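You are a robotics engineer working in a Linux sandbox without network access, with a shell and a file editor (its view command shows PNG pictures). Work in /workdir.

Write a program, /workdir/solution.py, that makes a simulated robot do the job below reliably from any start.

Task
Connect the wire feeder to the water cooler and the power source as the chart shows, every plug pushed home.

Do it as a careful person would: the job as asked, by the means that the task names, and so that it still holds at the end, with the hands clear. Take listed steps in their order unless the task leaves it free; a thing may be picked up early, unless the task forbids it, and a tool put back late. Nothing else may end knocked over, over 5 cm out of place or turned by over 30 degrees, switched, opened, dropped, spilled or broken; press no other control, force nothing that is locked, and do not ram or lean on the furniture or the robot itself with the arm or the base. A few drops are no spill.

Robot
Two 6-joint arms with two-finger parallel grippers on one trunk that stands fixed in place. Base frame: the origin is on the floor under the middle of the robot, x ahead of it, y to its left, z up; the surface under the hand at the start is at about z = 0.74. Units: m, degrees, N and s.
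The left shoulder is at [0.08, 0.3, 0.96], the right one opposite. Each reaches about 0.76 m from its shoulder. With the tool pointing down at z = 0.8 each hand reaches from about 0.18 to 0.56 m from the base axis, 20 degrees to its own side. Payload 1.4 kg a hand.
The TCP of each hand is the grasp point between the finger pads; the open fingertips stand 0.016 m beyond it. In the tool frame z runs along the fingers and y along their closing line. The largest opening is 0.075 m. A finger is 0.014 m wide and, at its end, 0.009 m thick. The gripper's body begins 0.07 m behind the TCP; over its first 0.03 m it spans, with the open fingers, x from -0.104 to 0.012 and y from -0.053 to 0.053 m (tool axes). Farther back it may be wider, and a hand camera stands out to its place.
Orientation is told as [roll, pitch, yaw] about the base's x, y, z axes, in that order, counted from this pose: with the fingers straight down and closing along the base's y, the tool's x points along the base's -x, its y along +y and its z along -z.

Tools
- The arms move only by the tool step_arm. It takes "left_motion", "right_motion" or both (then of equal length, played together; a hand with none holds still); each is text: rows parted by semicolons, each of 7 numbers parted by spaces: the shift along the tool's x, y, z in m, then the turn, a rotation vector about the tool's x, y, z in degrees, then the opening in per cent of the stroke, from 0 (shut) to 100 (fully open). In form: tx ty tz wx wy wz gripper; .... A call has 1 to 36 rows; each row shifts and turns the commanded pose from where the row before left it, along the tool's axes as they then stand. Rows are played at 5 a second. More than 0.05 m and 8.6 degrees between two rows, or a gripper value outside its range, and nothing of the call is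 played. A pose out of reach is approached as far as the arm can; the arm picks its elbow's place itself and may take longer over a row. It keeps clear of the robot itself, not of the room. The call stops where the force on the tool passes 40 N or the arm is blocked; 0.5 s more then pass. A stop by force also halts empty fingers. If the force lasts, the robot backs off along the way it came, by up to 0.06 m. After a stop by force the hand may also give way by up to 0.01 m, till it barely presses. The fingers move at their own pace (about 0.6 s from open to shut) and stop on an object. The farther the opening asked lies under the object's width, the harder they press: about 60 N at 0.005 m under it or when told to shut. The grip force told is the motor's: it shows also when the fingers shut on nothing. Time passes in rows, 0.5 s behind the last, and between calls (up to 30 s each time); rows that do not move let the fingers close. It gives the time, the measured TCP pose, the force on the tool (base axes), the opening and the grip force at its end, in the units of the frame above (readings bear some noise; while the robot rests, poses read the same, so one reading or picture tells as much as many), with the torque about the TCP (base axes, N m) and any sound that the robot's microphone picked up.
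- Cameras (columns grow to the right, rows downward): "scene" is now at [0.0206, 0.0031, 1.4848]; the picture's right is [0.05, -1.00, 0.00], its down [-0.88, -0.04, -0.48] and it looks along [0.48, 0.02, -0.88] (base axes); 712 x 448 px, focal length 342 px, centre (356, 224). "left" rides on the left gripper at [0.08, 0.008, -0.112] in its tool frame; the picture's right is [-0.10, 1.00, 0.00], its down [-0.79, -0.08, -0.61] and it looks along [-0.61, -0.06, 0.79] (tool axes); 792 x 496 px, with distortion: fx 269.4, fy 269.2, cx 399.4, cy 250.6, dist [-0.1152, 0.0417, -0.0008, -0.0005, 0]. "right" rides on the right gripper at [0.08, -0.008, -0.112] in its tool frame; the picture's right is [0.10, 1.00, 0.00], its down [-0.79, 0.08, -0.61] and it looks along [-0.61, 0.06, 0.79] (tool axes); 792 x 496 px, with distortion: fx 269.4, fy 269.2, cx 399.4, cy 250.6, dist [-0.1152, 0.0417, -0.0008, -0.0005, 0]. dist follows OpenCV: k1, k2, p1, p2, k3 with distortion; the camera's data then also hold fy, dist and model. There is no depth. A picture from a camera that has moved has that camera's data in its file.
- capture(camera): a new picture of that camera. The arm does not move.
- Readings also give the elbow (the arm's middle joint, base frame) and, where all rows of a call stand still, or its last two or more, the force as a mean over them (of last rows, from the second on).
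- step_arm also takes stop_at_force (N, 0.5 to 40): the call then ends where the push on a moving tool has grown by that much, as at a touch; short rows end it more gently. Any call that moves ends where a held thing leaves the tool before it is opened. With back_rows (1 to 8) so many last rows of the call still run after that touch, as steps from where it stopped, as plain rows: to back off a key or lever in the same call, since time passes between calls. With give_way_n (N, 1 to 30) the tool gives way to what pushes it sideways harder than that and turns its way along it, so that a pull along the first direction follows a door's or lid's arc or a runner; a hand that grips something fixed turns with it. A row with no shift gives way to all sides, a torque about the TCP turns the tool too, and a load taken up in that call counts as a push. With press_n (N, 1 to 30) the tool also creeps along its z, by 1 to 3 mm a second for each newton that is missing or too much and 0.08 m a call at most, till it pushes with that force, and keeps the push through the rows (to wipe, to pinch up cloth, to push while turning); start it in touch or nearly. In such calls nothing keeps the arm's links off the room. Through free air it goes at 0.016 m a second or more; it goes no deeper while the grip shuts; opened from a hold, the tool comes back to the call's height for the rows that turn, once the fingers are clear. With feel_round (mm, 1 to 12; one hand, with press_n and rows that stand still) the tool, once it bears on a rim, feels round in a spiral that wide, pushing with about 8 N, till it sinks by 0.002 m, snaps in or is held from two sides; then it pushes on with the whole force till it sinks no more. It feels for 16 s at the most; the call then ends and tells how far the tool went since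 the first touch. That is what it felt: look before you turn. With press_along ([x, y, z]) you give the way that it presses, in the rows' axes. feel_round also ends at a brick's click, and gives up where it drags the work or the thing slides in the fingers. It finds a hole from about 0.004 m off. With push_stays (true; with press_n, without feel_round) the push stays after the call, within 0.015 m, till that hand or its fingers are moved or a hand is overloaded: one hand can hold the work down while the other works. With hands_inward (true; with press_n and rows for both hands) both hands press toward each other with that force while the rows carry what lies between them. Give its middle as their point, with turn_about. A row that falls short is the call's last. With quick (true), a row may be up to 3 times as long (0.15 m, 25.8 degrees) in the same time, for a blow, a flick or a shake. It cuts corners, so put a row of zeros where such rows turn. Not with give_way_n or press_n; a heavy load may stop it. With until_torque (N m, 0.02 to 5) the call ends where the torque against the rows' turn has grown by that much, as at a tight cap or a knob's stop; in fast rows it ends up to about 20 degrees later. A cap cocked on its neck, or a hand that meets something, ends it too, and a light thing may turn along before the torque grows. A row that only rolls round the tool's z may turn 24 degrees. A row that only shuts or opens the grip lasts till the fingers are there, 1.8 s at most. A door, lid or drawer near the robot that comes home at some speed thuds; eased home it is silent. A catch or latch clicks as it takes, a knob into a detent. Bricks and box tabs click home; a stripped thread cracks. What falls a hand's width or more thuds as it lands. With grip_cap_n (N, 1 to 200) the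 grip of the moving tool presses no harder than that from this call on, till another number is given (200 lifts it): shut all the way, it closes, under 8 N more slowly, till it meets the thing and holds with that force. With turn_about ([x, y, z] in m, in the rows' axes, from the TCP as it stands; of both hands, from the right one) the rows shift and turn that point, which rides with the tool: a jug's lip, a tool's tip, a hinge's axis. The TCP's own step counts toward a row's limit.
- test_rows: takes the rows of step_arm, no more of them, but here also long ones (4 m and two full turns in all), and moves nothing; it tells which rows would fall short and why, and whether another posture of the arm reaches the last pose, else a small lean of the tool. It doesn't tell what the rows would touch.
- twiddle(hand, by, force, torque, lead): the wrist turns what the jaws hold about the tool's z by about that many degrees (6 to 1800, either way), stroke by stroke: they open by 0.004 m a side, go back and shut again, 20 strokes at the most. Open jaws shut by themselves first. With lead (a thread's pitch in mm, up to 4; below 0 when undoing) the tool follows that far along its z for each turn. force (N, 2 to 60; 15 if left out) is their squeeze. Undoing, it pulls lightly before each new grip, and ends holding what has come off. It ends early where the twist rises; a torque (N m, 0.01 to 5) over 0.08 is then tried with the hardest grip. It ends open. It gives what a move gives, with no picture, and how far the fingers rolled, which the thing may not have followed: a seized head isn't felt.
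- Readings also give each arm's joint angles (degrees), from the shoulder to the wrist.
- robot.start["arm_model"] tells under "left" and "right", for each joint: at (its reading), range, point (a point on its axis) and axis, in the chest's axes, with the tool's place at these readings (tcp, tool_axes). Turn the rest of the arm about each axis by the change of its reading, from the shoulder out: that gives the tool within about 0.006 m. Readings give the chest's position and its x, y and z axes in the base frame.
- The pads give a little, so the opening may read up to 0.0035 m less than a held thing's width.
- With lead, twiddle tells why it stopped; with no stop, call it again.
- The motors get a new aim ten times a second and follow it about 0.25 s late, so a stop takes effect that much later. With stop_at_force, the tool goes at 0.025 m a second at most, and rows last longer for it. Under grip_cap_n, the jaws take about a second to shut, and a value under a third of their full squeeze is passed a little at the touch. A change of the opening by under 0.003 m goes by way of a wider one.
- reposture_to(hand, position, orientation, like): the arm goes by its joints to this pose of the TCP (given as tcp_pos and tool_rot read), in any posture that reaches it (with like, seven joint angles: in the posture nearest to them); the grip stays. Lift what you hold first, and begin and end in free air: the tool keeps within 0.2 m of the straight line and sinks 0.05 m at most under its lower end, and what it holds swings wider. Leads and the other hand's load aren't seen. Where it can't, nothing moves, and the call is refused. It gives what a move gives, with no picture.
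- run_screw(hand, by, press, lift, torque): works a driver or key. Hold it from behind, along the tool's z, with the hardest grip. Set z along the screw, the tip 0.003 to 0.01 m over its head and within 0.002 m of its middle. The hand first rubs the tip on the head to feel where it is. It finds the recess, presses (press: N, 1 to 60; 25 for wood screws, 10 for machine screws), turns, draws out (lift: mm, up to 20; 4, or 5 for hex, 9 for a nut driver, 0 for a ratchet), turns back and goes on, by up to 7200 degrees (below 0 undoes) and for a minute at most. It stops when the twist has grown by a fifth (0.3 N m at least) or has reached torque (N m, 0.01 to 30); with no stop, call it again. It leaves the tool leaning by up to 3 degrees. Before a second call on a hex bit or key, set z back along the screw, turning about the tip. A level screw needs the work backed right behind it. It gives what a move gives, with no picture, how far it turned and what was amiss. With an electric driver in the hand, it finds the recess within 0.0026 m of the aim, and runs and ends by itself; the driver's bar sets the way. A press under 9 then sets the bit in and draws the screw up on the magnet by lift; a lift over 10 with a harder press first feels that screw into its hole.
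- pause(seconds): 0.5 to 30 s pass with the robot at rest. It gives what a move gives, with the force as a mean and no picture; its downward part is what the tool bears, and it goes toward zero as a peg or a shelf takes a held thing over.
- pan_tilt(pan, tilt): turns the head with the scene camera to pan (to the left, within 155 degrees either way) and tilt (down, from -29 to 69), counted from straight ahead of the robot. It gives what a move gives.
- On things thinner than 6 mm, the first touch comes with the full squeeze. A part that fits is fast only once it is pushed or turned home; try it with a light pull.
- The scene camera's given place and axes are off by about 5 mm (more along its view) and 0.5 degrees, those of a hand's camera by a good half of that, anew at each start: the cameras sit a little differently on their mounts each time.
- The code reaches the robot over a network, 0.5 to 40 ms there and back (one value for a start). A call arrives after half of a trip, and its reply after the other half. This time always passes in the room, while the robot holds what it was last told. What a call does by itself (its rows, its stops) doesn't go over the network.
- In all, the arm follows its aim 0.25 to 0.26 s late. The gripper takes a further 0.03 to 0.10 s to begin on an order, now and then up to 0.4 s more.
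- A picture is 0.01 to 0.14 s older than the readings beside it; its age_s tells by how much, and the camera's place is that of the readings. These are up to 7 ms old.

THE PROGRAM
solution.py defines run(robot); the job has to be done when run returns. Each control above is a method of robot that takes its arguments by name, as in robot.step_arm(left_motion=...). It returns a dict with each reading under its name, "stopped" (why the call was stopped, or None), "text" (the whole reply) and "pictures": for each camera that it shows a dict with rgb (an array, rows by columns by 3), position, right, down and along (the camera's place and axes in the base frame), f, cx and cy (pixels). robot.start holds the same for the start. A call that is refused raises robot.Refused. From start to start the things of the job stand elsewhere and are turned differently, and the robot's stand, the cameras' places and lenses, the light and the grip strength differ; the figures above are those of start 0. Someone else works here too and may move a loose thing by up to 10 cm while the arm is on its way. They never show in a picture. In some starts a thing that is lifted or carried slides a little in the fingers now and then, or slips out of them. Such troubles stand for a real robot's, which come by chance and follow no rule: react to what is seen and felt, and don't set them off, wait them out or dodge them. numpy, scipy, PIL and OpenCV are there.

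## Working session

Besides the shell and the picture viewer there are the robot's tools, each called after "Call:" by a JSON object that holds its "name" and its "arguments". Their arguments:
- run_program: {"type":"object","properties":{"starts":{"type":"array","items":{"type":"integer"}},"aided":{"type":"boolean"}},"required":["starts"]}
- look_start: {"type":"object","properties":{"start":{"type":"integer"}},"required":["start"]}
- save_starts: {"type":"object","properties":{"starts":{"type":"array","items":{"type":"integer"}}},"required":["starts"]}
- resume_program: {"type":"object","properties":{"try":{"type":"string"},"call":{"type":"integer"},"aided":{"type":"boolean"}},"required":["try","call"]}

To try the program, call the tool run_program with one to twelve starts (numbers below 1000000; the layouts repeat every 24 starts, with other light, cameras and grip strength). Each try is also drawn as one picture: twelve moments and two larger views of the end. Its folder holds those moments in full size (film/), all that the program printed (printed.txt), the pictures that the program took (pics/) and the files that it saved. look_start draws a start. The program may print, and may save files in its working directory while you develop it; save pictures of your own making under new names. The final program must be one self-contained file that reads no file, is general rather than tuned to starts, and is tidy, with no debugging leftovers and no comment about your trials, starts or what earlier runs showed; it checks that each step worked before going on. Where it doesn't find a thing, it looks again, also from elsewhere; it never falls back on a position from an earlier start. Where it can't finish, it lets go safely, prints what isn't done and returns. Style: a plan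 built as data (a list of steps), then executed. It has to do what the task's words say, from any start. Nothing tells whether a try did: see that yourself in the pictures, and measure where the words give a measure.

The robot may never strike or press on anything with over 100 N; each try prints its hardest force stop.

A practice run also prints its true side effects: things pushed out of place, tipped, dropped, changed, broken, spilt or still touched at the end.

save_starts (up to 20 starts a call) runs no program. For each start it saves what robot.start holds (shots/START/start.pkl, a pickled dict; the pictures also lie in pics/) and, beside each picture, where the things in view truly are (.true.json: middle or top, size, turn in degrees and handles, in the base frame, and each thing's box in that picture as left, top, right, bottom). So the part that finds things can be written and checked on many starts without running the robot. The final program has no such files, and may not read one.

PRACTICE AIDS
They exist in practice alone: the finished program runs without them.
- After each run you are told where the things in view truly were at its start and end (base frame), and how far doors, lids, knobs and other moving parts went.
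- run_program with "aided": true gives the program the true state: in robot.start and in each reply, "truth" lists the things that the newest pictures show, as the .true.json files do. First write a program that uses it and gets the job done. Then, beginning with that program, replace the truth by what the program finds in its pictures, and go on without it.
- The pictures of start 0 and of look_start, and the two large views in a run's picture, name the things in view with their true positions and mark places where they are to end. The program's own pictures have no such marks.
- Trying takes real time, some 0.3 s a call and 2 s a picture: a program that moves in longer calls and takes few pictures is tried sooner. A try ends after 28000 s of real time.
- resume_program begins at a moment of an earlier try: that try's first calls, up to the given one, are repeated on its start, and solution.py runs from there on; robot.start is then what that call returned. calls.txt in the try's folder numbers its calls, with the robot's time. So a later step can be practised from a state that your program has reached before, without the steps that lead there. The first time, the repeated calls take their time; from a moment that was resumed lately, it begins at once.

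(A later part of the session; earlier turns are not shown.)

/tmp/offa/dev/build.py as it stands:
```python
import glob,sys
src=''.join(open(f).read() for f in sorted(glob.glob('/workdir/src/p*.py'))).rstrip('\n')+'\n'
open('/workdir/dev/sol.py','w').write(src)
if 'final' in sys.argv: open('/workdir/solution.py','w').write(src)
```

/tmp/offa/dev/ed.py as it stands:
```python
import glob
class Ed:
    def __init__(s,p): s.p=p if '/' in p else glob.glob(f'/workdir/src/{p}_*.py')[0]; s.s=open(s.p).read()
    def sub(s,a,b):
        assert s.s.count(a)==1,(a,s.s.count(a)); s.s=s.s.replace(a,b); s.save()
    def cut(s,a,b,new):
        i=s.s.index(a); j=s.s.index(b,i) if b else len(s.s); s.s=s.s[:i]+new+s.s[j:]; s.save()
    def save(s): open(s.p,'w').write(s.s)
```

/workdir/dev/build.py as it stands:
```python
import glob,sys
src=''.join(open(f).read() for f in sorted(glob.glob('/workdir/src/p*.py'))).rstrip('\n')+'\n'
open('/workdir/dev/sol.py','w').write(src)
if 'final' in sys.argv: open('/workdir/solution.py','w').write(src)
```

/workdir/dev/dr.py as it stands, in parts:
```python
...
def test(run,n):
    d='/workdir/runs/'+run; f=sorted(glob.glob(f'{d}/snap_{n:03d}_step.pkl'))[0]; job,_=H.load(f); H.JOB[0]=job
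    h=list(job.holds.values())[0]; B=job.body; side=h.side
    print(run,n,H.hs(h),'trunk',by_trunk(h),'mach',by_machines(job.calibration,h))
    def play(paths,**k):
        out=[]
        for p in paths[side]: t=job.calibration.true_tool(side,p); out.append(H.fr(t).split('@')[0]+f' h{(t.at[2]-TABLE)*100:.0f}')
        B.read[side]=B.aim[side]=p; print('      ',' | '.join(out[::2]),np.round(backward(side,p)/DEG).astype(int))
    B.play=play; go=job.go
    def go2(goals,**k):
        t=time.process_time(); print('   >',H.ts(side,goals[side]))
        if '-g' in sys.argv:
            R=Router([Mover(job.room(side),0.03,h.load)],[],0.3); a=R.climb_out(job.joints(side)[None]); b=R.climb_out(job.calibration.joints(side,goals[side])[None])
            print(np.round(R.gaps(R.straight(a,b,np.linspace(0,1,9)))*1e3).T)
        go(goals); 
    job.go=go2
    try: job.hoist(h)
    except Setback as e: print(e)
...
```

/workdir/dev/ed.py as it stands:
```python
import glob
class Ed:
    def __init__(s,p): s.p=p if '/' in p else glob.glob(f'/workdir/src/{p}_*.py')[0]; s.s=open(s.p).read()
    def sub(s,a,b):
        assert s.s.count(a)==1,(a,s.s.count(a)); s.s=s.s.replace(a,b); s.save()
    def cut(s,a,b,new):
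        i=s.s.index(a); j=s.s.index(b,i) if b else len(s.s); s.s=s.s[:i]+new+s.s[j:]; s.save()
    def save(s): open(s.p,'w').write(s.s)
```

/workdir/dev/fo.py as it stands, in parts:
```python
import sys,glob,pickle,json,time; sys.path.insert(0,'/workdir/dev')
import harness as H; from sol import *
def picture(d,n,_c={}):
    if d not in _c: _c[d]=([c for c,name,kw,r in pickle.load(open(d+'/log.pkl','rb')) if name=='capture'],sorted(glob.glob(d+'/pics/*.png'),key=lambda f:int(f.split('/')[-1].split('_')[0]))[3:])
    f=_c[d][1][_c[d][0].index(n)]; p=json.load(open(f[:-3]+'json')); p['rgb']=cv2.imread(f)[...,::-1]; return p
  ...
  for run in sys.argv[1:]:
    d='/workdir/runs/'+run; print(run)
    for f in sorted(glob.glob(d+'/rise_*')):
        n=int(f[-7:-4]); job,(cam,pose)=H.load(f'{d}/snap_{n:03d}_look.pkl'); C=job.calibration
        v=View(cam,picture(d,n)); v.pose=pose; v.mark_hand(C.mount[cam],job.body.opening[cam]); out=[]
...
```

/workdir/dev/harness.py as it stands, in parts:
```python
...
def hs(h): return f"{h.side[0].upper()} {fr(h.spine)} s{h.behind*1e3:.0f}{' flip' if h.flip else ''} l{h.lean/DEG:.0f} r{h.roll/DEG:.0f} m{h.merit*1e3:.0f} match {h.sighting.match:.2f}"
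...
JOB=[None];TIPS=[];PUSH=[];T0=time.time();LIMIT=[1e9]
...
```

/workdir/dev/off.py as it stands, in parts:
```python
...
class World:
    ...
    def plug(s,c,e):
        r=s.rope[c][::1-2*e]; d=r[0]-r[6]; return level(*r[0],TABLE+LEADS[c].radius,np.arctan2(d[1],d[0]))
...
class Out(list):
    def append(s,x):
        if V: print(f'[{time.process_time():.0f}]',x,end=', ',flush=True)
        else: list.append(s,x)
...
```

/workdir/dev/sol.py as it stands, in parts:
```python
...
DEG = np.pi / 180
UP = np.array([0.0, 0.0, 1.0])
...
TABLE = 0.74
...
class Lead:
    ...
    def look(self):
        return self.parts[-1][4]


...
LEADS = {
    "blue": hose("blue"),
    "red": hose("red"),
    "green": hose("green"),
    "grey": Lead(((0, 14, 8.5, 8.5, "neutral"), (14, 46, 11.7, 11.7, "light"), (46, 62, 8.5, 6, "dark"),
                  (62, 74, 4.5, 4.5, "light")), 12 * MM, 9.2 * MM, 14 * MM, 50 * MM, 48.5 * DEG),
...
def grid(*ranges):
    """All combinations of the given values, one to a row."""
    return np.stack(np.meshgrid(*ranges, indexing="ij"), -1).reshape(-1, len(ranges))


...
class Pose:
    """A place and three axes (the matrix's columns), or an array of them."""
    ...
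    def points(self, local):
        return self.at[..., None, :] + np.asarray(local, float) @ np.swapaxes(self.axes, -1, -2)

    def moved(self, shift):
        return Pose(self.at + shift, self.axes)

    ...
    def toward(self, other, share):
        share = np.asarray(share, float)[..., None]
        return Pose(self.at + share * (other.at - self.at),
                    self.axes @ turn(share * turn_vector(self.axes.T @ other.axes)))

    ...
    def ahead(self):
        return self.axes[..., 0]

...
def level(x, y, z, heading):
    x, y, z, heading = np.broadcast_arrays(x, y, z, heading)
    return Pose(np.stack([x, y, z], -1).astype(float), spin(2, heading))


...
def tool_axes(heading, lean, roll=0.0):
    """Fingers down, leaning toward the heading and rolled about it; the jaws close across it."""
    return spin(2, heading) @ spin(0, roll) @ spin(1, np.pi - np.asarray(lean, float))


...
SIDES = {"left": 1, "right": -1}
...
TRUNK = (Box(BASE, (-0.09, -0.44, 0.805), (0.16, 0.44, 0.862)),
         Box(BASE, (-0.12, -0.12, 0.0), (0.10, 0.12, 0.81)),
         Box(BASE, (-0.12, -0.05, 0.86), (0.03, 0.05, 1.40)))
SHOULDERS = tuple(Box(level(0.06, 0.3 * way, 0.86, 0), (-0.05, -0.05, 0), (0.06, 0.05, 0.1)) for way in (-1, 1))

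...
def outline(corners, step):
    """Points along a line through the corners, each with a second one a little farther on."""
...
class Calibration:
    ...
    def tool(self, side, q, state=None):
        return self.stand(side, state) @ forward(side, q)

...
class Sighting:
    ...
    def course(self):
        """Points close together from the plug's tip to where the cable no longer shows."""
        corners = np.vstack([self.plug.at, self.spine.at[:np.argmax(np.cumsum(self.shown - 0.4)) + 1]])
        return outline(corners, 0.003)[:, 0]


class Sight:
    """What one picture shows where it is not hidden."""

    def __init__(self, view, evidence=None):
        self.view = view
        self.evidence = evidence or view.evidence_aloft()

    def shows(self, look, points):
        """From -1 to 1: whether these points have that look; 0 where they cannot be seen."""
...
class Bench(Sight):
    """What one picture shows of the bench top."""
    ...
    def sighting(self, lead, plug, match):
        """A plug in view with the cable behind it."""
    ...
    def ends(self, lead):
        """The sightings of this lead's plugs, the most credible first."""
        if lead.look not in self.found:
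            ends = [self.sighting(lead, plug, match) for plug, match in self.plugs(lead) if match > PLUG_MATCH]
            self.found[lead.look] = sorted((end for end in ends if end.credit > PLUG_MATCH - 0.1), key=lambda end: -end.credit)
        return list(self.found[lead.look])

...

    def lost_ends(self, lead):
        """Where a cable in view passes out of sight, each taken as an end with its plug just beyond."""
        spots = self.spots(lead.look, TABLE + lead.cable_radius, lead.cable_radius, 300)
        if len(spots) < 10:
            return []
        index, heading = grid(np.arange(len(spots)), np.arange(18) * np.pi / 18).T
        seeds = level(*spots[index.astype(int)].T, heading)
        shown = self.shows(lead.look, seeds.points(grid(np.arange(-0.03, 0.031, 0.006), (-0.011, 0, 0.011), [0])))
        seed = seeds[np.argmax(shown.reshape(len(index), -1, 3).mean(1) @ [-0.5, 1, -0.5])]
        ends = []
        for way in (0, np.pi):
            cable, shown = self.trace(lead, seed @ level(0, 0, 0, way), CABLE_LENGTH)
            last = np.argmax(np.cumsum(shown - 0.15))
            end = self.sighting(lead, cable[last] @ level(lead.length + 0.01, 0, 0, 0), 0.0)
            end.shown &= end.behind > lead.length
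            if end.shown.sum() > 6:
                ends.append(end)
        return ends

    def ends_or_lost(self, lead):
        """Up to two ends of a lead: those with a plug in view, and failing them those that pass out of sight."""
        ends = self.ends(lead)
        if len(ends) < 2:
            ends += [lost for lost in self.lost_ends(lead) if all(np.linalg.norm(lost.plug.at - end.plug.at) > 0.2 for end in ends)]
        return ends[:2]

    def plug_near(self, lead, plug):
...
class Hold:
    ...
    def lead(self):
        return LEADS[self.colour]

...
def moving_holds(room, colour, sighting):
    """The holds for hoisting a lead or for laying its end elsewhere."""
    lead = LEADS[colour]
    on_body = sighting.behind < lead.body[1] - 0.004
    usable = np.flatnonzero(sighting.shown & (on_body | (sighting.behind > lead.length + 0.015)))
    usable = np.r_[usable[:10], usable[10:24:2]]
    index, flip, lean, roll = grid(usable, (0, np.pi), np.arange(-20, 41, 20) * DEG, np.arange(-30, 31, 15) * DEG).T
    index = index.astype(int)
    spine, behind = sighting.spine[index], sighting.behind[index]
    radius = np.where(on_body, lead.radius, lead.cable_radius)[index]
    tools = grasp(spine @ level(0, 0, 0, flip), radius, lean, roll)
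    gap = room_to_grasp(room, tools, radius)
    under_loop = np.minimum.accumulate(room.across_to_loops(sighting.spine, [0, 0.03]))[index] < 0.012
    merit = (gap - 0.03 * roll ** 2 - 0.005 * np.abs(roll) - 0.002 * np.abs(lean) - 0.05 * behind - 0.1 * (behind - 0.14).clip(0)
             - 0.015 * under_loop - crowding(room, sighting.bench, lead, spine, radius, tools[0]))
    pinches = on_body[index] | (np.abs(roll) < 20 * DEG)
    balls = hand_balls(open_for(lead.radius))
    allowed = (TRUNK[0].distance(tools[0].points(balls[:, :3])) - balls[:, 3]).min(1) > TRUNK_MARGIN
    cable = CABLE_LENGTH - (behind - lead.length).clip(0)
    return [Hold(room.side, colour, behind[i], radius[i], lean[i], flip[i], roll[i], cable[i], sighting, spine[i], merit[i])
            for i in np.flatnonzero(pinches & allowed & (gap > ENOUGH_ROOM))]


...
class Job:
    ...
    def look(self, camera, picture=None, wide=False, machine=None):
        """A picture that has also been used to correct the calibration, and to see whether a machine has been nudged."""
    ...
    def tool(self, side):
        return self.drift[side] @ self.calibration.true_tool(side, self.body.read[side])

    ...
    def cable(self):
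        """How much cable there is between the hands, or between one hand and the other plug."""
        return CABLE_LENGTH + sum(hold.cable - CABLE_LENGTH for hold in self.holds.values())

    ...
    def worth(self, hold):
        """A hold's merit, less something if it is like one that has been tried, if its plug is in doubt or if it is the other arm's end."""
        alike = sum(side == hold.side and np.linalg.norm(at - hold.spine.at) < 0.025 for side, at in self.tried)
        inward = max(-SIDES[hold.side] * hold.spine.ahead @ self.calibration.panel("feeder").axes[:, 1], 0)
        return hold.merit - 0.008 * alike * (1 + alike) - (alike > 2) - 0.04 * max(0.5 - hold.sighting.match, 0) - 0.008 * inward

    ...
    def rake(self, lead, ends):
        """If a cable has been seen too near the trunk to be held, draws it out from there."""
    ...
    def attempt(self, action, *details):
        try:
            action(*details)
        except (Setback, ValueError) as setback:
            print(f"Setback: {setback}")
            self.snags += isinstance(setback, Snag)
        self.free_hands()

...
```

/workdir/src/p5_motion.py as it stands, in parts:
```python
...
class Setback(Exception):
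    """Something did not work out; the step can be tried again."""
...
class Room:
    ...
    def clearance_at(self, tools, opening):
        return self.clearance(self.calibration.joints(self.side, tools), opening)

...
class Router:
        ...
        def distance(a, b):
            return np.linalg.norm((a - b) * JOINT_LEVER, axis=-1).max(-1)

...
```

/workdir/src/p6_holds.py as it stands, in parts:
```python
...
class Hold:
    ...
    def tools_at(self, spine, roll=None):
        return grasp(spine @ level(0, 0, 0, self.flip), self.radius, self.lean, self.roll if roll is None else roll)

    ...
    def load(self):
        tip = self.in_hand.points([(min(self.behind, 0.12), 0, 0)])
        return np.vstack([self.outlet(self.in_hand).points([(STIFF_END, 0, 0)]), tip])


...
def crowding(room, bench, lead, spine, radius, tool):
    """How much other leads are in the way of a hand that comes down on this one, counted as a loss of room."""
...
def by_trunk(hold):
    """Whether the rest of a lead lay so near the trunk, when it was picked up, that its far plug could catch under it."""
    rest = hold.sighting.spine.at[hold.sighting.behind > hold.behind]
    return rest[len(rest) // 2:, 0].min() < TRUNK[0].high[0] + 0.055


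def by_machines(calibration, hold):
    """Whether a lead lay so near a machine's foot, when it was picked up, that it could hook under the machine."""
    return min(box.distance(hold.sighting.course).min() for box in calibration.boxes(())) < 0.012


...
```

```bash
cd /workdir; cp old/src20/p6_holds.py /tmp/p6_old.py; python3 - <<'E'
import sys; sys.path.insert(0,'dev')
from ed import Ed
e=Ed('p6')
e.sub('''    outward = spine.axes[..., 1] * np.sign(spine.axes[..., :1, 1])
    heading = np.arctan2(outward[..., 1], outward[..., 0])
    behind = Pose(spine.at * [1, 1, 0] - 0.016 * outward + (TABLE + 0.018) * UP, tool_axes(heading, -30 * DEG))
    return behind.moved(0.04 * outward + 0.06 * UP), behind, behind.moved(0.09 * outward)
''','''    behind = Pose(spine.at * [1, 1, 0] + [-0.016, 0, TABLE + 0.018], tool_axes(0, -30 * DEG))
    return behind.moved([0.04, 0, 0.06]), behind, behind.moved([0.09, 0, 0])
''')
e.sub('''(TRUNK[0].distance(spine.at + 0.08 * UP) < 0.09) & (np.abs(spine.ahead[:, 1]) > 0.6)''','''(TRUNK[0].distance(spine.at + 0.08 * UP) < 0.05) & (np.abs(spine.ahead[:, 1]) > 0.8)''')
e.sub('''The nearest to its end is the best."""''','''The outermost is the best."""''')
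e.sub('''HIGH_MIDDLE =''','''NEAR_TRUNK = TRUNK[0].high[0] + 0.055  # a plug that lies nearer than this can catch under the trunk
HIGH_MIDDLE =''')
e.cut('def by_trunk(hold):','def by_machines','')
e.sub('''def moving_holds(''','''def by_trunk(sighting):
    """Whether the far half of a lead lies near the trunk."""
    return sighting.spine.at[len(sighting.behind) // 2:, 0].min() < NEAR_TRUNK


def moving_holds(''')
e.sub('''             - 0.015 * under_loop - crowding(''','''             - 0.015 * under_loop - 0.1 * by_trunk(sighting) - crowding(''')
e.sub('''if by_trunk(hold) else''','''if by_trunk(hold.sighting) else''')
e.sub('''def drawing_pose(''','''def out_from_trunk(room, hold, tool):
    """A tool that has just closed on an end by the trunk, drawn straight out from there as far as there is room."""
    tip = tool.points(hold.load)[1]
    tools = tool.moved(0.015 * UP + grid(np.linspace(0, NEAR_TRUNK + 0.02 - tip[0], 10), [0], [0]))
    return tools[np.cumprod(room.clearance_at(tools[1:], 2 * hold.radius) > 0).sum()]


def drawing_pose(''')
e=Ed('p7')
e.sub('''        if not hold or (by_trunk(hold) and not self.searches):
            self.searches += 1
            self.rake(LEADS[colour], ends)
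            raise Setback(f"the {colour} lead was not seen in the open")
''','''        if not hold:
            self.searches += 1
            self.rake(LEADS[colour], ends)
            raise Setback(f"the {colour} lead is not in view and in reach")
''')
e.sub('''        self.tried, self.searches = [], 0
        for _ in range(0 if''','''        self.tried = []
        for _ in range(0 if''')
e.sub('''        if by_machines(self.calibration, hold):
            self.way_out[side] = self.tool(side).toward(self.way_out[side], 0.4)
''','''        if hold.sighting.plug.at[0] < NEAR_TRUNK:
            self.way_out[side] = out_from_trunk(self.room(side), hold, self.tool(side))
        elif by_machines(self.calibration, hold):
            self.way_out[side] = self.tool(side).toward(self.way_out[side], 0.4)
''')
e.sub('''self.snags or by_trunk(hold)''','''self.snags or by_trunk(hold.sighting)''')
e=Ed('p6')
e.sub('''    tip = tool.points(hold.load)[1]
    tools = tool.moved(0.015 * UP + grid(np.linspace(0, NEAR_TRUNK + 0.02 - tip[0], 10), [0], [0]))''','''    tools = tool.moved(0.015 * UP + grid(np.linspace(0, NEAR_TRUNK + 0.02 - hold.sighting.plug.at[0], 10), [0], [0]))''')
E
python3 dev/build.py; cd dev; cat > rk.py <<'E'
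import sys,glob,pickle,json; sys.path.insert(0,'/workdir/dev')
import harness as H, sol; from sol import *
from fo import picture
run,n,colour=sys.argv[1].replace('_','_start'),int(sys.argv[2]),sys.argv[3]
d='/workdir/runs/'+run
job,_=H.load(f'{d}/snap_{n:03d}_look.pkl'); H.JOB[0]=job
b=Bench(job.look('scene',picture(d,n)),job.calibration,job.seated)
for e in b.ends_or_lost(LEADS[colour]):
    print('end',e.plug.at.round(3),e.match,''.join('x' if s else '.' for s in e.shown),by_trunk(e))
    for side in SIDES:
        room=job.room(side); hs=sorted(moving_holds(room,colour,e),key=job.worth)[::-1][:3]
        for h in hs:
            t=h.tools_at(h.spine)[0]
            print('  ',H.hs(h),round(job.worth(h),3),(out_from_trunk(room,h,t).at-t.at).round(3))
E
python3 rk.py 041_70 10 black;  python3 rk.py 041_70 10 grey; python3 rk.py 041_94 10 black; sed -n 160,282p ../src/p5_motion.py
```

```text
end [ 0.467 -0.137  0.753] 0.38041064 xxxxxx...x..xxxxxxxxx..xxxxxxxxxxxxxxx..... True
   L 6/-8@-59 s130 l40 r15 m-97 match 0.38 -0.109 [-0.129  0.     0.015]
   L 6/-8@-59 s130 l20 r15 m-102 match 0.38 -0.114 [-0.129  0.     0.015]
   L 9/-3@-59 s190 l40 r0 m-102 match 0.38 -0.114 [-0.129  0.     0.015]
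   R 6/-8@-59 s130 flip l-20 r0 m-93 match 0.38 -0.098 [-0.129  0.     0.015]
   R 6/-8@-59 s130 flip l0 r-15 m-96 match 0.38 -0.101 [-0.129  0.     0.015]
   R 6/-8@-59 s130 flip l-20 r-15 m-97 match 0.38 -0.101 [-0.129  0.     0.015]
end [0.139 0.322 0.745] 0.0 ......xxxxxxxxxxxxxxxx..xxxxxxxxx..xx..xx.. False
   L 28/+17@130 s106 flip l-20 r0 m8 match 0.00 -0.012 [0.096 0.    0.015]
   L 27/+16@135 s118 flip l-20 r0 m7 match 0.00 -0.013 [0.085 0.    0.015]
   L 26/+15@135 s130 flip l-20 r0 m7 match 0.00 -0.013 [0.075 0.    0.015]
   R 25/+14@130 s154 l40 r0 m4 match 0.00 -0.023 [0.064 0.    0.015]
   R 24/+13@125 s166 l40 r0 m2 match 0.00 -0.025 [0.075 0.    0.015]
   R 25/+14@130 s154 l40 r15 m0 match 0.00 -0.026 [0.032 0.    0.015]
end [0.359 0.165 0.752] 0.5941422 xxxx..xxxxxxxxxxxxxxxxxxxxxxx............ True
   L 17/-0@61 s122 flip l0 r0 m-94 match 0.59 -0.094 [-0.041  0.     0.015]
   L 17/-0@61 s122 l0 r0 m-94 match 0.59 -0.094 [-0.097  0.     0.015]
   L 17/-0@61 s122 flip l20 r0 m-95 match 0.59 -0.095 [-0.069  0.     0.015]
   R 17/-0@61 s122 l0 r0 m-94 match 0.59 -0.102 [-0.097  0.     0.015]
   R 17/-0@61 s122 l20 r0 m-95 match 0.59 -0.102 [-0.055  0.     0.015]
   R 19/-4@61 s158 l0 r0 m-96 match 0.59 -0.103 [-0.069  0.     0.015]
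end [ 0.183 -0.224  0.744] 0.0 ....xxxxxxxxxxxxxxxxxxxxxxx......x....... False
   L 25/-21@-100 s86 l40 r-15 m5 match 0.00 -0.023 [0.052 0.    0.015]
   L 24/-19@-100 s110 l20 r-15 m4 match 0.00 -0.023 [0.052 0.    0.015]
   L 25/-20@-100 s98 l40 r-15 m4 match 0.00 -0.024 [0.052 0.    0.015]
   R 25/-21@-100 s86 flip l0 r15 m6 match 0.00 -0.014 [0.052 0.    0.015]
   R 24/-16@-100 s134 flip l-20 r0 m6 match 0.00 -0.014 [0.052 0.    0.015]
   R 25/-20@-100 s98 flip l0 r15 m6 match 0.00 -0.014 [0.052 0.    0.015]
end [ 0.468 -0.139  0.753] 0.4782997 xxxxxx...x.xxxxxxxxxx..xxxxxxxxxxxxxxx..... True
   L 6/-8@-55 s130 l40 r15 m-100 match 0.48 -0.107 [-0.129  0.     0.015]
   L 9/-2@-65 s190 l40 r0 m-102 match 0.48 -0.11 [-0.129  0.     0.015]
   L 10/-1@-55 s202 l40 r0 m-104 match 0.48 -0.111 [-0.103  0.     0.015]
   R 6/-8@-55 s130 flip l-20 r0 m-96 match 0.48 -0.096 [-0.129  0.     0.015]
   R 6/-8@-55 s130 flip l0 r-15 m-98 match 0.48 -0.099 [-0.129  0.     0.015]
   R 6/-8@-55 s130 flip l-20 r-15 m-99 match 0.48 -0.1 [-0.129  0.     0.015]
end [0.143 0.318 0.745] 0.0 ......xxxxxxxxxxxxxxxx.xxxxxxxxxxx.xx..x... False
   L 28/+17@135 s106 flip l-20 r0 m8 match 0.00 -0.012 [0.092 0.    0.015]
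   L 27/+16@135 s118 flip l-20 r0 m7 match 0.00 -0.013 [0.082 0.    0.015]
   L 26/+15@135 s130 flip l-20 r0 m7 match 0.00 -0.013 [0.071 0.    0.015]
   R 25/+14@130 s142 l40 r0 m5 match 0.00 -0.021 [0.071 0.    0.015]
   R 24/+13@130 s154 l40 r0 m4 match 0.00 -0.023 [0.061 0.    0.015]
   R 24/+12@130 s166 l40 r0 m2 match 0.00 -0.024 [0.061 0.    0.015]
    room: Room
    opening: float
    load: np.ndarray


class Router:
    """Finds clear ways for one arm or for both. Joint angles have one row for each mover.

    Where two movers carry a lead, or one does and its other end is tied to a place, the ends stay within the tether's length.
    A lead that hangs free must not leave the hand upward, or it would fall over the arm.
    """

    def __init__(self, movers, ties, tether):
        self.movers, self.ties, self.tether = movers, ties, tether
        self.calibration = movers[0].room.calibration
        self.sides = [mover.room.side for mover in movers]

    def tools(self, q):
        return [self.calibration.tool(side, q[..., i, :]) for i, side in enumerate(self.sides)]

    def joints(self, tools):
        return np.stack([self.calibration.joints(side, tool) for side, tool in zip(self.sides, tools)], -2)

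    def gaps(self, q):
        """Columns of gaps that must stay open, followed by each mover's gap to the lying and hanging leads."""
        firm, soft, ties = [], [], list(self.ties)
        for i, (mover, tool) in enumerate(zip(self.movers, self.tools(q))):
            firm.append(mover.room.clearance(q[:, i], mover.opening))
            balls = np.vstack([hand_balls(mover.opening), np.column_stack([mover.load, np.full(len(mover.load), 0.02)])])
            low = (tool.points(balls[:, :3])[..., 2] - balls[:, 3]).min(1) - TABLE - 0.025
            soft.append(np.minimum(mover.room.gap_to_loops(tool, balls), low) + 0.01)
            if len(mover.load):
                carried = tool.points(mover.load)
                firm.append(np.min([carried[..., 2] - TABLE] + [box.distance(carried) - 0.008 for box in mover.room.firm], 0)[:, 1:].min(1))
                ties.append(carried[:, 0])
        if len(self.movers) == 2:
            firm.append(gap_between(*(self.calibration.balls(side, q[:, i], 0.03) for i, side in enumerate(self.sides))))
        if len(ties) == 2:
            firm.append(self.tether - np.linalg.norm(ties[0] - ties[1], axis=-1))
        elif ties:
            firm.append(0.05 * (0.75 - unit(carried[:, 0] - carried[:, 1])[:, 2]))
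        return np.stack(firm + soft, -1)

    def climb_out(self, q):
        """The joint angles straight above these, for each mover as far up as is clear and is needed."""
        count, heights = len(self.movers), []
        for i in range(count):
            lifts = 0.01 * np.arange(15)[:, None] * (np.arange(count) == i)
            gap = self.gaps(self.joints([tool.moved(lift[:, None] * UP) for tool, lift in zip(self.tools(q), lifts.T)]))
            fine = (gap >= np.minimum(gap[0] - 0.003, 0.012))[:, :-count].all(1) & np.r_[True, gap[:-1, i - count] < 0.02]
            heights.append(0.01 * max(np.argmin(np.r_[fine, False]) - 1, 0))
        return self.joints([tool.moved(height * UP) for tool, height in zip(self.tools(q), heights)])

    def straight(self, start, goal, shares):
        """Joint angles along the way on which the tools go straight."""
        return self.joints([a.toward(b, shares) for a, b in zip(self.tools(start), self.tools(goal))])

    def rows_between(self, start, goal):
        rows = max(rows_needed(a, b) for a, b in zip(self.tools(start), self.tools(goal)))
        return self.straight(start, goal, np.linspace(0, 1, int(np.ceil(rows / 0.9 - 0.001)) + 1))[1:]

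    def route(self, start, goal):
        """Joint angles, a row apart, along a clear way that rises out of the leads and sinks among them upright."""
        rise, descent = self.climb_out(start), self.climb_out(goal)
        for margin, mind_leads in ((0.02, True), (0.012, True), (0.012, False), (0.005, False)):
            detour = self.detour(rise, descent, margin, mind_leads)
            if detour is not None:
                corners = [start, rise, *detour, descent, goal]
                return np.vstack([self.rows_between(a, b) for a, b in zip(corners[:-1], corners[1:])])
        raise Setback("there is no clear way")

    def vias(self, start, goal):
        """Random joint angles round the way that is straight in the joints, and round the one that is straight in the room."""
        shares = RANDOM.uniform(size=200)
        vias = RANDOM.permutation(np.vstack([start + shares[:, None, None] * (goal - start), self.straight(start, goal, shares)]))
        vias[::2, -1] = RANDOM.permutation(vias[::2, -1])
        vias += RANDOM.uniform(0, 0.7, (400, 1, 1)) ** 3 * (PARKED - vias) * [0, 1, 1, 1, 0, 0]
        return vias + RANDOM.uniform(0, 0.25, (400, 1, 1)) ** 2 * RANDOM.normal(size=vias.shape) / JOINT_LEVER

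    def detour(self, start, goal, margin, mind_leads):
        """Corners between two sets of joint angles that keep the gaps open by a margin, except near the ends; or None."""
        def distance(a, b):
            return np.linalg.norm((a - b) * JOINT_LEVER, axis=-1).max(-1)

        ends = np.array([start, goal])
        at_ends = self.gaps(ends)

        def clear(q):
            wanted = np.minimum((at_ends + 0.1 * distance(q[:, None], ends)[..., None]).min(1) - 0.003, margin)
            wanted[:, -len(self.movers):] -= 0.007 if mind_leads else 1
            return (self.gaps(q) >= wanted).all(1)

        def passable(a, b):
            line = self.straight(a, b, np.linspace(0, 1, int(distance(a, b) / 0.015) + 3))
            return (np.abs(np.diff(line, axis=0)) < 20 * DEG).all() and clear(line).all()

        for lift in (0, 0.03, 0.06, 0.09):
            over_start, over_goal = self.joints([tool.moved(lift * UP) for tool in self.tools(ends)])
            if passable(over_start, over_goal) and passable(start, over_start) and passable(over_goal, goal):
                return [over_start, over_goal]
        vias = self.vias(start, goal)
        nodes = np.vstack([ends, vias[clear(vias)][:40]])
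        cost = distance(nodes[:, None], nodes) ** 1.2 + 0.02
        checked = set()
        for _ in range(80):
            onward = dijkstra(cost, indices=1, return_predecessors=True)[1]
            if onward[0] < 0:
                break
            chain = [0]
            while chain[-1] != 1:
                chain.append(onward[chain[-1]])
            for a, b in set(zip(chain[:-1], chain[1:])) - checked:
                if not passable(nodes[a], nodes[b]):
                    cost[a, b] = cost[b, a] = np.inf
                    break
                checked.add((a, b))
            else:
                return nodes[chain[1:-1]]
        return None
```

```bash
cd /workdir; python3 - <<'E'
import sys; sys.path.insert(0,'dev')
from ed import Ed
e=Ed('p6')
e.sub('''NEAR_TRUNK = TRUNK[0].high[0] + 0.055  # a plug that lies nearer than this can catch under the trunk
''','')
e.cut('def by_trunk(sighting):','def moving_holds','')
e.sub('''    merit = (gap - 0.03 * roll ** 2''','''    under_trunk = np.clip(TRUNK[0].high[0] + 0.015 - sighting.far_plug(lead).at[0], 0, 0.05)
    merit = (gap - 0.03 * roll ** 2''')
e.sub('- 0.1 * by_trunk(sighting) -','- under_trunk -')
e.sub('by_trunk(hold.sighting)','hold.sighting.by_trunk')
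e.sub('''    """The holds for hoisting a lead or for laying its end elsewhere."""''','''    """The holds for hoisting a lead or for laying its end elsewhere. They are poor if its other plug lies under the trunk."""''')
e=Ed('p7')
e.sub('by_trunk(hold.sighting)','hold.sighting.by_trunk')
e=Ed('p1')
e.sub('''SHOULDERS = ''','''NEAR_TRUNK = 0.215  # a plug that lies nearer than this can catch under the trunk
SHOULDERS = ''')
e=Ed('p4')
e.sub('''        return outline(corners, 0.003)[:, 0]
''','''        return outline(corners, 0.003)[:, 0]

    @property
    def by_trunk(self):
        """Whether the far half of the lead lies near the trunk."""
        return self.spine.at[len(self.behind) // 2:, 0].min() < NEAR_TRUNK

    def far_plug(self, lead):
        """Where the cable's course and its length put the other plug."""
        return self.spine[-1] @ level(-lead.length, 0, 0, np.pi)
''')
e.sub('''            end = self.sighting(lead, cable[last] @ level(lead.length + 0.01, 0, 0, 0), 0.0)
            end.shown &= end.behind > lead.length
            if end.shown.sum() > 6:
                ends.append(end)
        return ends
''','''            ends.append(self.hidden_end(lead, cable[last] @ level(lead.length + 0.01, 0, 0, 0)))
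        return [end for end in ends if end.shown.sum() > 6]
''')
e.sub('''    def lost_ends(self''','''    def hidden_end(self, lead, plug):
        """A plug that is out of sight, with the cable behind it."""
        end = self.sighting(lead, plug, 0.0)
        end.shown &= end.behind > lead.length
        return end

    def lost_ends(self''')
e.sub('''        ends = self.ends(lead)
        if len(ends) < 2:
''','''        ends = self.ends(lead)
        if len(ends) == 1 and ends[0].by_trunk:
            ends.append(self.hidden_end(lead, ends[0].far_plug(lead)))
        if len(ends) < 2:
''')
E
python3 dev/build.py; cd dev; sed -i 's/by_trunk(e)/e.by_trunk/' rk.py; sed -i 's/by_trunk(h)/h.sighting.by_trunk/' dr.py; sed -i 's/\[:3\]/[:1]/' rk.py; python3 rk.py 041_70 10 black;  python3 rk.py 041_70 10 grey; python3 rk.py 041_94 10 black; python3 rk.py 041_94 10 grey; python3 rk.py 041_22 10 black;  python3 rk.py 041_22 10 grey; grep -E "hold " ../runs/041_start72/log.txt; python3 rk.py 041_72 24 black
```

```text
end [ 0.467 -0.137  0.753] 0.38041064 xxxxxx...x..xxxxxxxxx..xxxxxxxxxxxxxxx..... True
   L 6/-8@-59 s130 l40 r15 m-47 match 0.38 -0.059 [-0.129  0.     0.015]
   R 6/-8@-59 s130 flip l-20 r0 m-43 match 0.38 -0.048 [-0.129  0.     0.015]
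end [0.11  0.35  0.745] 0.0 .........xxxxxxxxxxxxxxxx..xxxxxxxxxx..x..x False
   L 28/+18@136 s142 flip l-20 r0 m6 match 0.00 -0.014 [0.097 0.    0.015]
   R 29/+18@141 s130 flip l-20 r0 m1 match 0.00 -0.025 [0.042 0.    0.015]
end [0.359 0.165 0.752] 0.5941422 xxxx..xxxxxxxxxxxxxxxxxxxxxxx............ True
   L 17/-0@61 s122 flip l0 r0 m-44 match 0.59 -0.044 [-0.041  0.     0.015]
   R 17/-0@61 s122 l0 r0 m-44 match 0.59 -0.052 [-0.097  0.     0.015]
end [ 0.12  -0.346  0.744] 0.0 ...............xxxxxxxxxxxxxxxxxxxxxxx... False
   L 25/-21@-104 s218 l40 r-15 m-9 match 0.00 -0.037 [0.09  0.    0.015]
   R 25/-21@-104 s218 flip l0 r15 m-8 match 0.00 -0.028 [0.077 0.    0.015]
end [ 0.468 -0.139  0.753] 0.4782997 xxxxxx...x.xxxxxxxxxx..xxxxxxxxxxxxxxx..... True
   L 6/-8@-55 s130 l40 r15 m-50 match 0.48 -0.057 [-0.129  0.     0.015]
   R 6/-8@-55 s130 flip l-20 r0 m-46 match 0.48 -0.046 [-0.129  0.     0.015]
end [0.116 0.353 0.745] 0.0 ..........xxxxxxxxxxxxxxx..xxxxxxxxxxxxxx.x False
   L 28/+18@135 s142 flip l-20 r0 m6 match 0.00 -0.014 [0.092 0.    0.015]
   R 26/+15@130 s178 l40 r0 m-2 match 0.00 -0.028 [0.079 0.    0.015]
end [0.363 0.163 0.752] 0.6022661 xxxx..xxxxxxxxxxxxxxxxxxxxxxx............ True
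   L 17/-0@63 s122 flip l0 r0 m-45 match 0.60 -0.045 [-0.043  0.     0.015]
   R 17/-0@63 s122 l0 r0 m-45 match 0.60 -0.052 [-0.1    0.     0.015]
end [ 0.098 -0.334  0.744] 0.0 ...............xxxxxxxxxxxxxxxxxxxxxxx... False
   L 25/-23@-112 s206 l40 r-15 m-9 match 0.00 -0.037 [0.076 0.    0.015]
   R 25/-23@-112 s206 flip l0 r15 m-8 match 0.00 -0.028 [0.076 0.    0.015]
end [ 0.469 -0.139  0.753] 0.34329876 xxxxxx...xxxxxxxxxxxx..xxxxxxxxxxxxxxxx.... True
   L 6/-8@-53 s130 l40 r15 m-47 match 0.34 -0.06 [-0.13   0.     0.015]
   R 6/-8@-53 s130 flip l-20 r0 m-43 match 0.34 -0.049 [-0.13   0.     0.015]
end [0.11  0.347 0.745] 0.0 .........xxxxxxxxxxxxxxxxx.xxxxxxxxxxxxx... False
   L 28/+17@137 s142 flip l-20 r0 m6 match 0.00 -0.014 [0.097 0.    0.015]
   R 25/+14@127 s190 l40 r0 m-2 match 0.00 -0.028 [0.069 0.    0.015]
end [0.36  0.163 0.752] 0.55858815 xxxx..xxxxxxxxxxxxxxxxxxxxxxx............ True
   L 17/-0@63 s122 flip l0 r0 m-44 match 0.56 -0.044 [-0.042  0.     0.015]
   R 17/-0@63 s122 l0 r0 m-44 match 0.56 -0.052 [-0.097  0.     0.015]
end [ 0.095 -0.335  0.744] 0.0 ...............xxxxxxxxxxxxxxxxxxxxxxx... False
   L 25/-21@-102 s218 l40 r-15 m-9 match 0.00 -0.037 [0.093 0.    0.015]
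   R 25/-21@-102 s218 flip l0 r15 m-8 match 0.00 -0.028 [0.078 0.    0.015]
[16 49s] nohold [('33/+27@99', np.float64(0.0), 15), ('30/-9@-76', np.float64(-0.04), 15), ('31/+4@84', np.float64(0.0), 16), ('34/-32@-91', np.float64(0.0), 16)]
[24 68s] hold L 28/+24@88 s34 l0 r15 m9 match 0.71 T(1 0.2 0.0) tilt 90
end [0.218 0.316 0.753] 0.71194327 xxxxxxxxxxxxxxxxxxxxxxxxxxxxxxxxx.......... True
   L 28/+24@89 s34 flip l0 r-15 m9 match 0.71 0.009 [0.017 0.    0.015]
   R 28/+24@89 s34 l40 r15 m8 match 0.71 -0.0 [0.017 0.    0.015]
end [ 0.177 -0.288  0.745] 0.0 ...............xxxxxxxxxxxxxxxxxxxxxxxxxxxx True
   L 30/-13@-106 s202 l40 r-15 m-10 match 0.00 -0.038 [0.058 0.    0.015]
   R 30/-13@-106 s202 flip l0 r15 m-9 match 0.00 -0.029 [0.058 0.    0.015]
```

```bash
cd /workdir; cat > solution.py <<'E'
import sys; sys.path.insert(0,'/workdir/dev')
import harness, sol
def run(robot):
    def trial(job,colour):
        for _ in range(6):
            if len(job.holds)<2: job.attempt(job.next_move,colour)
        print(colour,len(job.holds))
    sol.Job.trial=trial
    sol.make_plan=lambda:[('get_bearings',),('connect','black'),('trial','grey')]
    harness.judge=lambda job:''
    harness.run(robot,1,620)
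E
```

```text
(no output)
```

Call:
{"name": "run_program", "arguments": {"starts": [70,94,22,72], "aided": true}}

```text
start 70: the program ran to its end; ended at 259 s after 81 calls; force stops 4, the hardest at 43 N; side effects: hook grey lead a is still touched; hook grey lead b is still touched; hook black lead b is still touched; hook grey lead a does not stay where it was left; picture: runs/042_start70/film.png
truly, at the start (base frame, m): blue hose middle [0.388, 0.17, 0.747]; blue plug middle [0.354, 0.416, 0.749], turned -170.0 degrees; blue plug middle [0.407, -0.077, 0.749], turned 0.0 degrees; red hose middle [0.309, 0.022, 0.747]; red plug middle [0.3, 0.27, 0.749], turned -175.0 degrees; red plug middle [0.309, -0.226, 0.749], turned -11.0 degrees; green hose middle [0.322, -0.115, 0.748]; green plug middle [0.365, 0.124, 0.75], turned -48.0 degrees; green plug middle [0.345, -0.36, 0.749], turned -169.0 degrees; grey lead middle [0.232, -0.089, 0.748]; grey plug middle [0.345, 0.134, 0.752], turned -32.0 degrees; grey plug middle [0.164, -0.328, 0.752], turned 174.0 degrees; black lead middle [0.301, 0.11, 0.757]; black plug middle [0.142, 0.317, 0.753], turned 36.0 degrees; black plug middle [0.448, -0.105, 0.755], turned -145.0 degrees; water cooler middle [0.554, 0.294, 0.861], turned -91.0 degrees
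truly, at the end (base frame, m): blue hose middle [0.383, 0.169, 0.746]; blue plug middle [0.357, 0.416, 0.749], turned -172.0 degrees; blue plug middle [0.401, -0.078, 0.749], turned -176.0 degrees; red hose middle [0.302, 0.02, 0.747]; red plug middle [0.285, 0.267, 0.749], turned -176.0 degrees; red plug middle [0.306, -0.227, 0.75], turned -22.0 degrees; green hose middle [0.31, -0.116, 0.748]; green plug middle [0.305, 0.132, 0.749], turned -13.0 degrees; green plug middle [0.326, -0.364, 0.749], turned -175.0 degrees; grey lead middle [0.281, -0.137, 0.986]; grey plug middle [0.433, -0.161, 1.167], turned -112.0 degrees; power source middle [0.592, -0.252, 0.871], turned -94.0 degrees; water cooler middle [0.554, 0.294, 0.861], turned -91.0 degrees; wire feeder middle [0.606, 0.033, 0.861], turned -95.0 degrees
grey 1
seated 0 missing  setbacks 14 real 361 cpu 93

start 94: the program ran to its end; ended at 466 s after 243 calls; force stops 0; side effects: none; picture: runs/042_start94/film.png
truly, at the start (base frame, m): blue hose middle [0.388, 0.17, 0.747]; blue plug middle [0.354, 0.416, 0.749], turned -170.0 degrees; blue plug middle [0.407, -0.077, 0.749], turned 0.0 degrees; red hose middle [0.309, 0.022, 0.747]; red plug middle [0.3, 0.27, 0.749], turned -175.0 degrees; red plug middle [0.309, -0.226, 0.749], turned -11.0 degrees; green hose middle [0.322, -0.115, 0.748]; green plug middle [0.365, 0.124, 0.75], turned -48.0 degrees; green plug middle [0.345, -0.36, 0.749], turned -169.0 degrees; grey lead middle [0.232, -0.089, 0.748]; grey plug middle [0.345, 0.134, 0.752], turned -32.0 degrees; grey plug middle [0.164, -0.328, 0.752], turned 174.0 degrees; black lead middle [0.301, 0.11, 0.757]; black plug middle [0.142, 0.317, 0.753], turned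 36.0 degrees; black plug middle [0.448, -0.105, 0.755], turned -145.0 degrees; water cooler middle [0.554, 0.294, 0.861], turned -91.0 degrees
truly, at the end (base frame, m): blue hose middle [0.386, 0.17, 0.746]; blue plug middle [0.354, 0.416, 0.749], turned 8.0 degrees; blue plug middle [0.402, -0.077, 0.749], turned -1.0 degrees; red hose middle [0.309, 0.022, 0.747]; red plug middle [0.299, 0.27, 0.749], turned -175.0 degrees; red plug middle [0.308, -0.226, 0.749], turned -12.0 degrees; green hose middle [0.321, -0.115, 0.748]; green plug middle [0.36, 0.126, 0.75], turned -76.0 degrees; green plug middle [0.345, -0.36, 0.749], turned -169.0 degrees; grey lead middle [0.236, -0.087, 0.748]; grey plug middle [0.343, 0.139, 0.752], turned -32.0 degrees; black lead middle [0.299, -0.171, 0.787]; black plug middle [0.441, -0.063, 0.795], turned -94.0 degrees; black plug middle [0.424, -0.302, 0.794], turned -92.0 degrees; water cooler middle [0.554, 0.294, 0.861], turned -91.0 degrees; power source middle [0.592, -0.252, 0.871], turned -94.0 degrees
TIMEOUT
seated 2 missing  setbacks 3 real 657 cpu 125

start 22: the program ran to its end; ended at 471 s after 213 calls; force stops 0; side effects: none; picture: runs/042_start22/film.png
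truly, at the start (base frame, m): blue hose middle [0.388, 0.17, 0.747]; blue plug middle [0.354, 0.416, 0.749], turned -170.0 degrees; blue plug middle [0.407, -0.077, 0.749], turned 0.0 degrees; red hose middle [0.309, 0.022, 0.747]; red plug middle [0.3, 0.27, 0.749], turned -175.0 degrees; red plug middle [0.309, -0.226, 0.749], turned -11.0 degrees; green hose middle [0.322, -0.115, 0.748]; green plug middle [0.365, 0.124, 0.75], turned -48.0 degrees; green plug middle [0.345, -0.36, 0.749], turned -169.0 degrees; grey lead middle [0.232, -0.089, 0.748]; grey plug middle [0.345, 0.134, 0.752], turned -32.0 degrees; grey plug middle [0.164, -0.328, 0.752], turned 174.0 degrees; black lead middle [0.301, 0.11, 0.757]; black plug middle [0.142, 0.317, 0.753], turned 36.0 degrees; black plug middle [0.448, -0.105, 0.755], turned -145.0 degrees; water cooler middle [0.554, 0.294, 0.861], turned -91.0 degrees
truly, at the end (base frame, m): blue hose middle [0.386, 0.17, 0.746]; blue plug middle [0.349, 0.415, 0.749], turned -169.0 degrees; blue plug middle [0.402, -0.077, 0.749], turned 0.0 degrees; red hose middle [0.309, 0.022, 0.747]; red plug middle [0.3, 0.27, 0.749], turned -175.0 degrees; red plug middle [0.306, -0.226, 0.749], turned -13.0 degrees; green hose middle [0.321, -0.115, 0.748]; green plug middle [0.36, 0.126, 0.75], turned -44.0 degrees; green plug middle [0.345, -0.359, 0.749], turned -168.0 degrees; grey lead middle [0.237, -0.086, 0.747]; grey plug middle [0.342, 0.141, 0.752], turned -29.0 degrees; black lead middle [0.299, -0.168, 0.784]; black plug middle [0.441, -0.063, 0.795], turned -95.0 degrees; black plug middle [0.423, -0.302, 0.794], turned -94.0 degrees; water cooler middle [0.554, 0.294, 0.861], turned -91.0 degrees; power source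 middle [0.592, -0.252, 0.871], turned -94.0 degrees
TIMEOUT
seated 2 missing  setbacks 6 real 653 cpu 148

start 72: the program ran to its end; ended at 333 s after 165 calls; force stops 0; side effects: hook grey lead a is still touched; hook grey lead b is still touched; picture: runs/042_start72/film.png
truly, at the start (base frame, m): blue hose middle [0.382, 0.149, 0.746]; blue plug middle [0.384, 0.397, 0.749], turned 178.0 degrees; blue plug middle [0.381, -0.099, 0.749], turned 176.0 degrees; red hose middle [0.323, 0.195, 0.746]; red plug middle [0.347, 0.441, 0.749], turned 172.0 degrees; red plug middle [0.299, -0.052, 0.749], turned 173.0 degrees; green hose middle [0.328, -0.118, 0.746]; green plug middle [0.336, 0.13, 0.749], turned 177.0 degrees; green plug middle [0.32, -0.367, 0.749], turned 174.0 degrees; grey lead middle [0.246, -0.133, 0.746]; grey plug middle [0.244, 0.118, 0.752], turned -179.0 degrees; grey plug middle [0.252, -0.384, 0.752], turned 1.0 degrees; black lead middle [0.176, 0.014, 0.748]; black plug middle [0.179, 0.275, 0.753], turned -1.0 degrees; black plug middle [0.174, -0.247, 0.753], turned 180.0 degrees; water cooler middle [0.56, 0.3, 0.861], turned -90.0 degrees
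truly, at the end (base frame, m): blue hose middle [0.382, 0.149, 0.746]; blue plug middle [0.384, 0.397, 0.749], turned 178.0 degrees; blue plug middle [0.381, -0.099, 0.749], turned 176.0 degrees; red hose middle [0.325, 0.195, 0.746]; red plug middle [0.299, -0.052, 0.749], turned 174.0 degrees; green hose middle [0.328, -0.118, 0.746]; green plug middle [0.339, 0.13, 0.749], turned 177.0 degrees; green plug middle [0.32, -0.367, 0.749], turned -2.0 degrees; grey lead middle [0.269, 0.182, 1.179]; grey plug middle [0.268, 0.211, 0.94], turned 90.0 degrees; grey plug middle [0.264, 0.095, 1.412], turned -89.0 degrees; black lead middle [0.317, -0.152, 0.785]; black plug middle [0.483, -0.063, 0.794], turned 92.0 degrees; black plug middle [0.42, -0.284, 0.795], turned -104.0 degrees; water cooler middle [0.56, 0.3, 0.861], turned -90.0 degrees; wire feeder middle [0.636, 0.051, 0.861], turned -88.0 degrees
grey 2
seated 2 missing  setbacks 2 real 461 cpu 86
```

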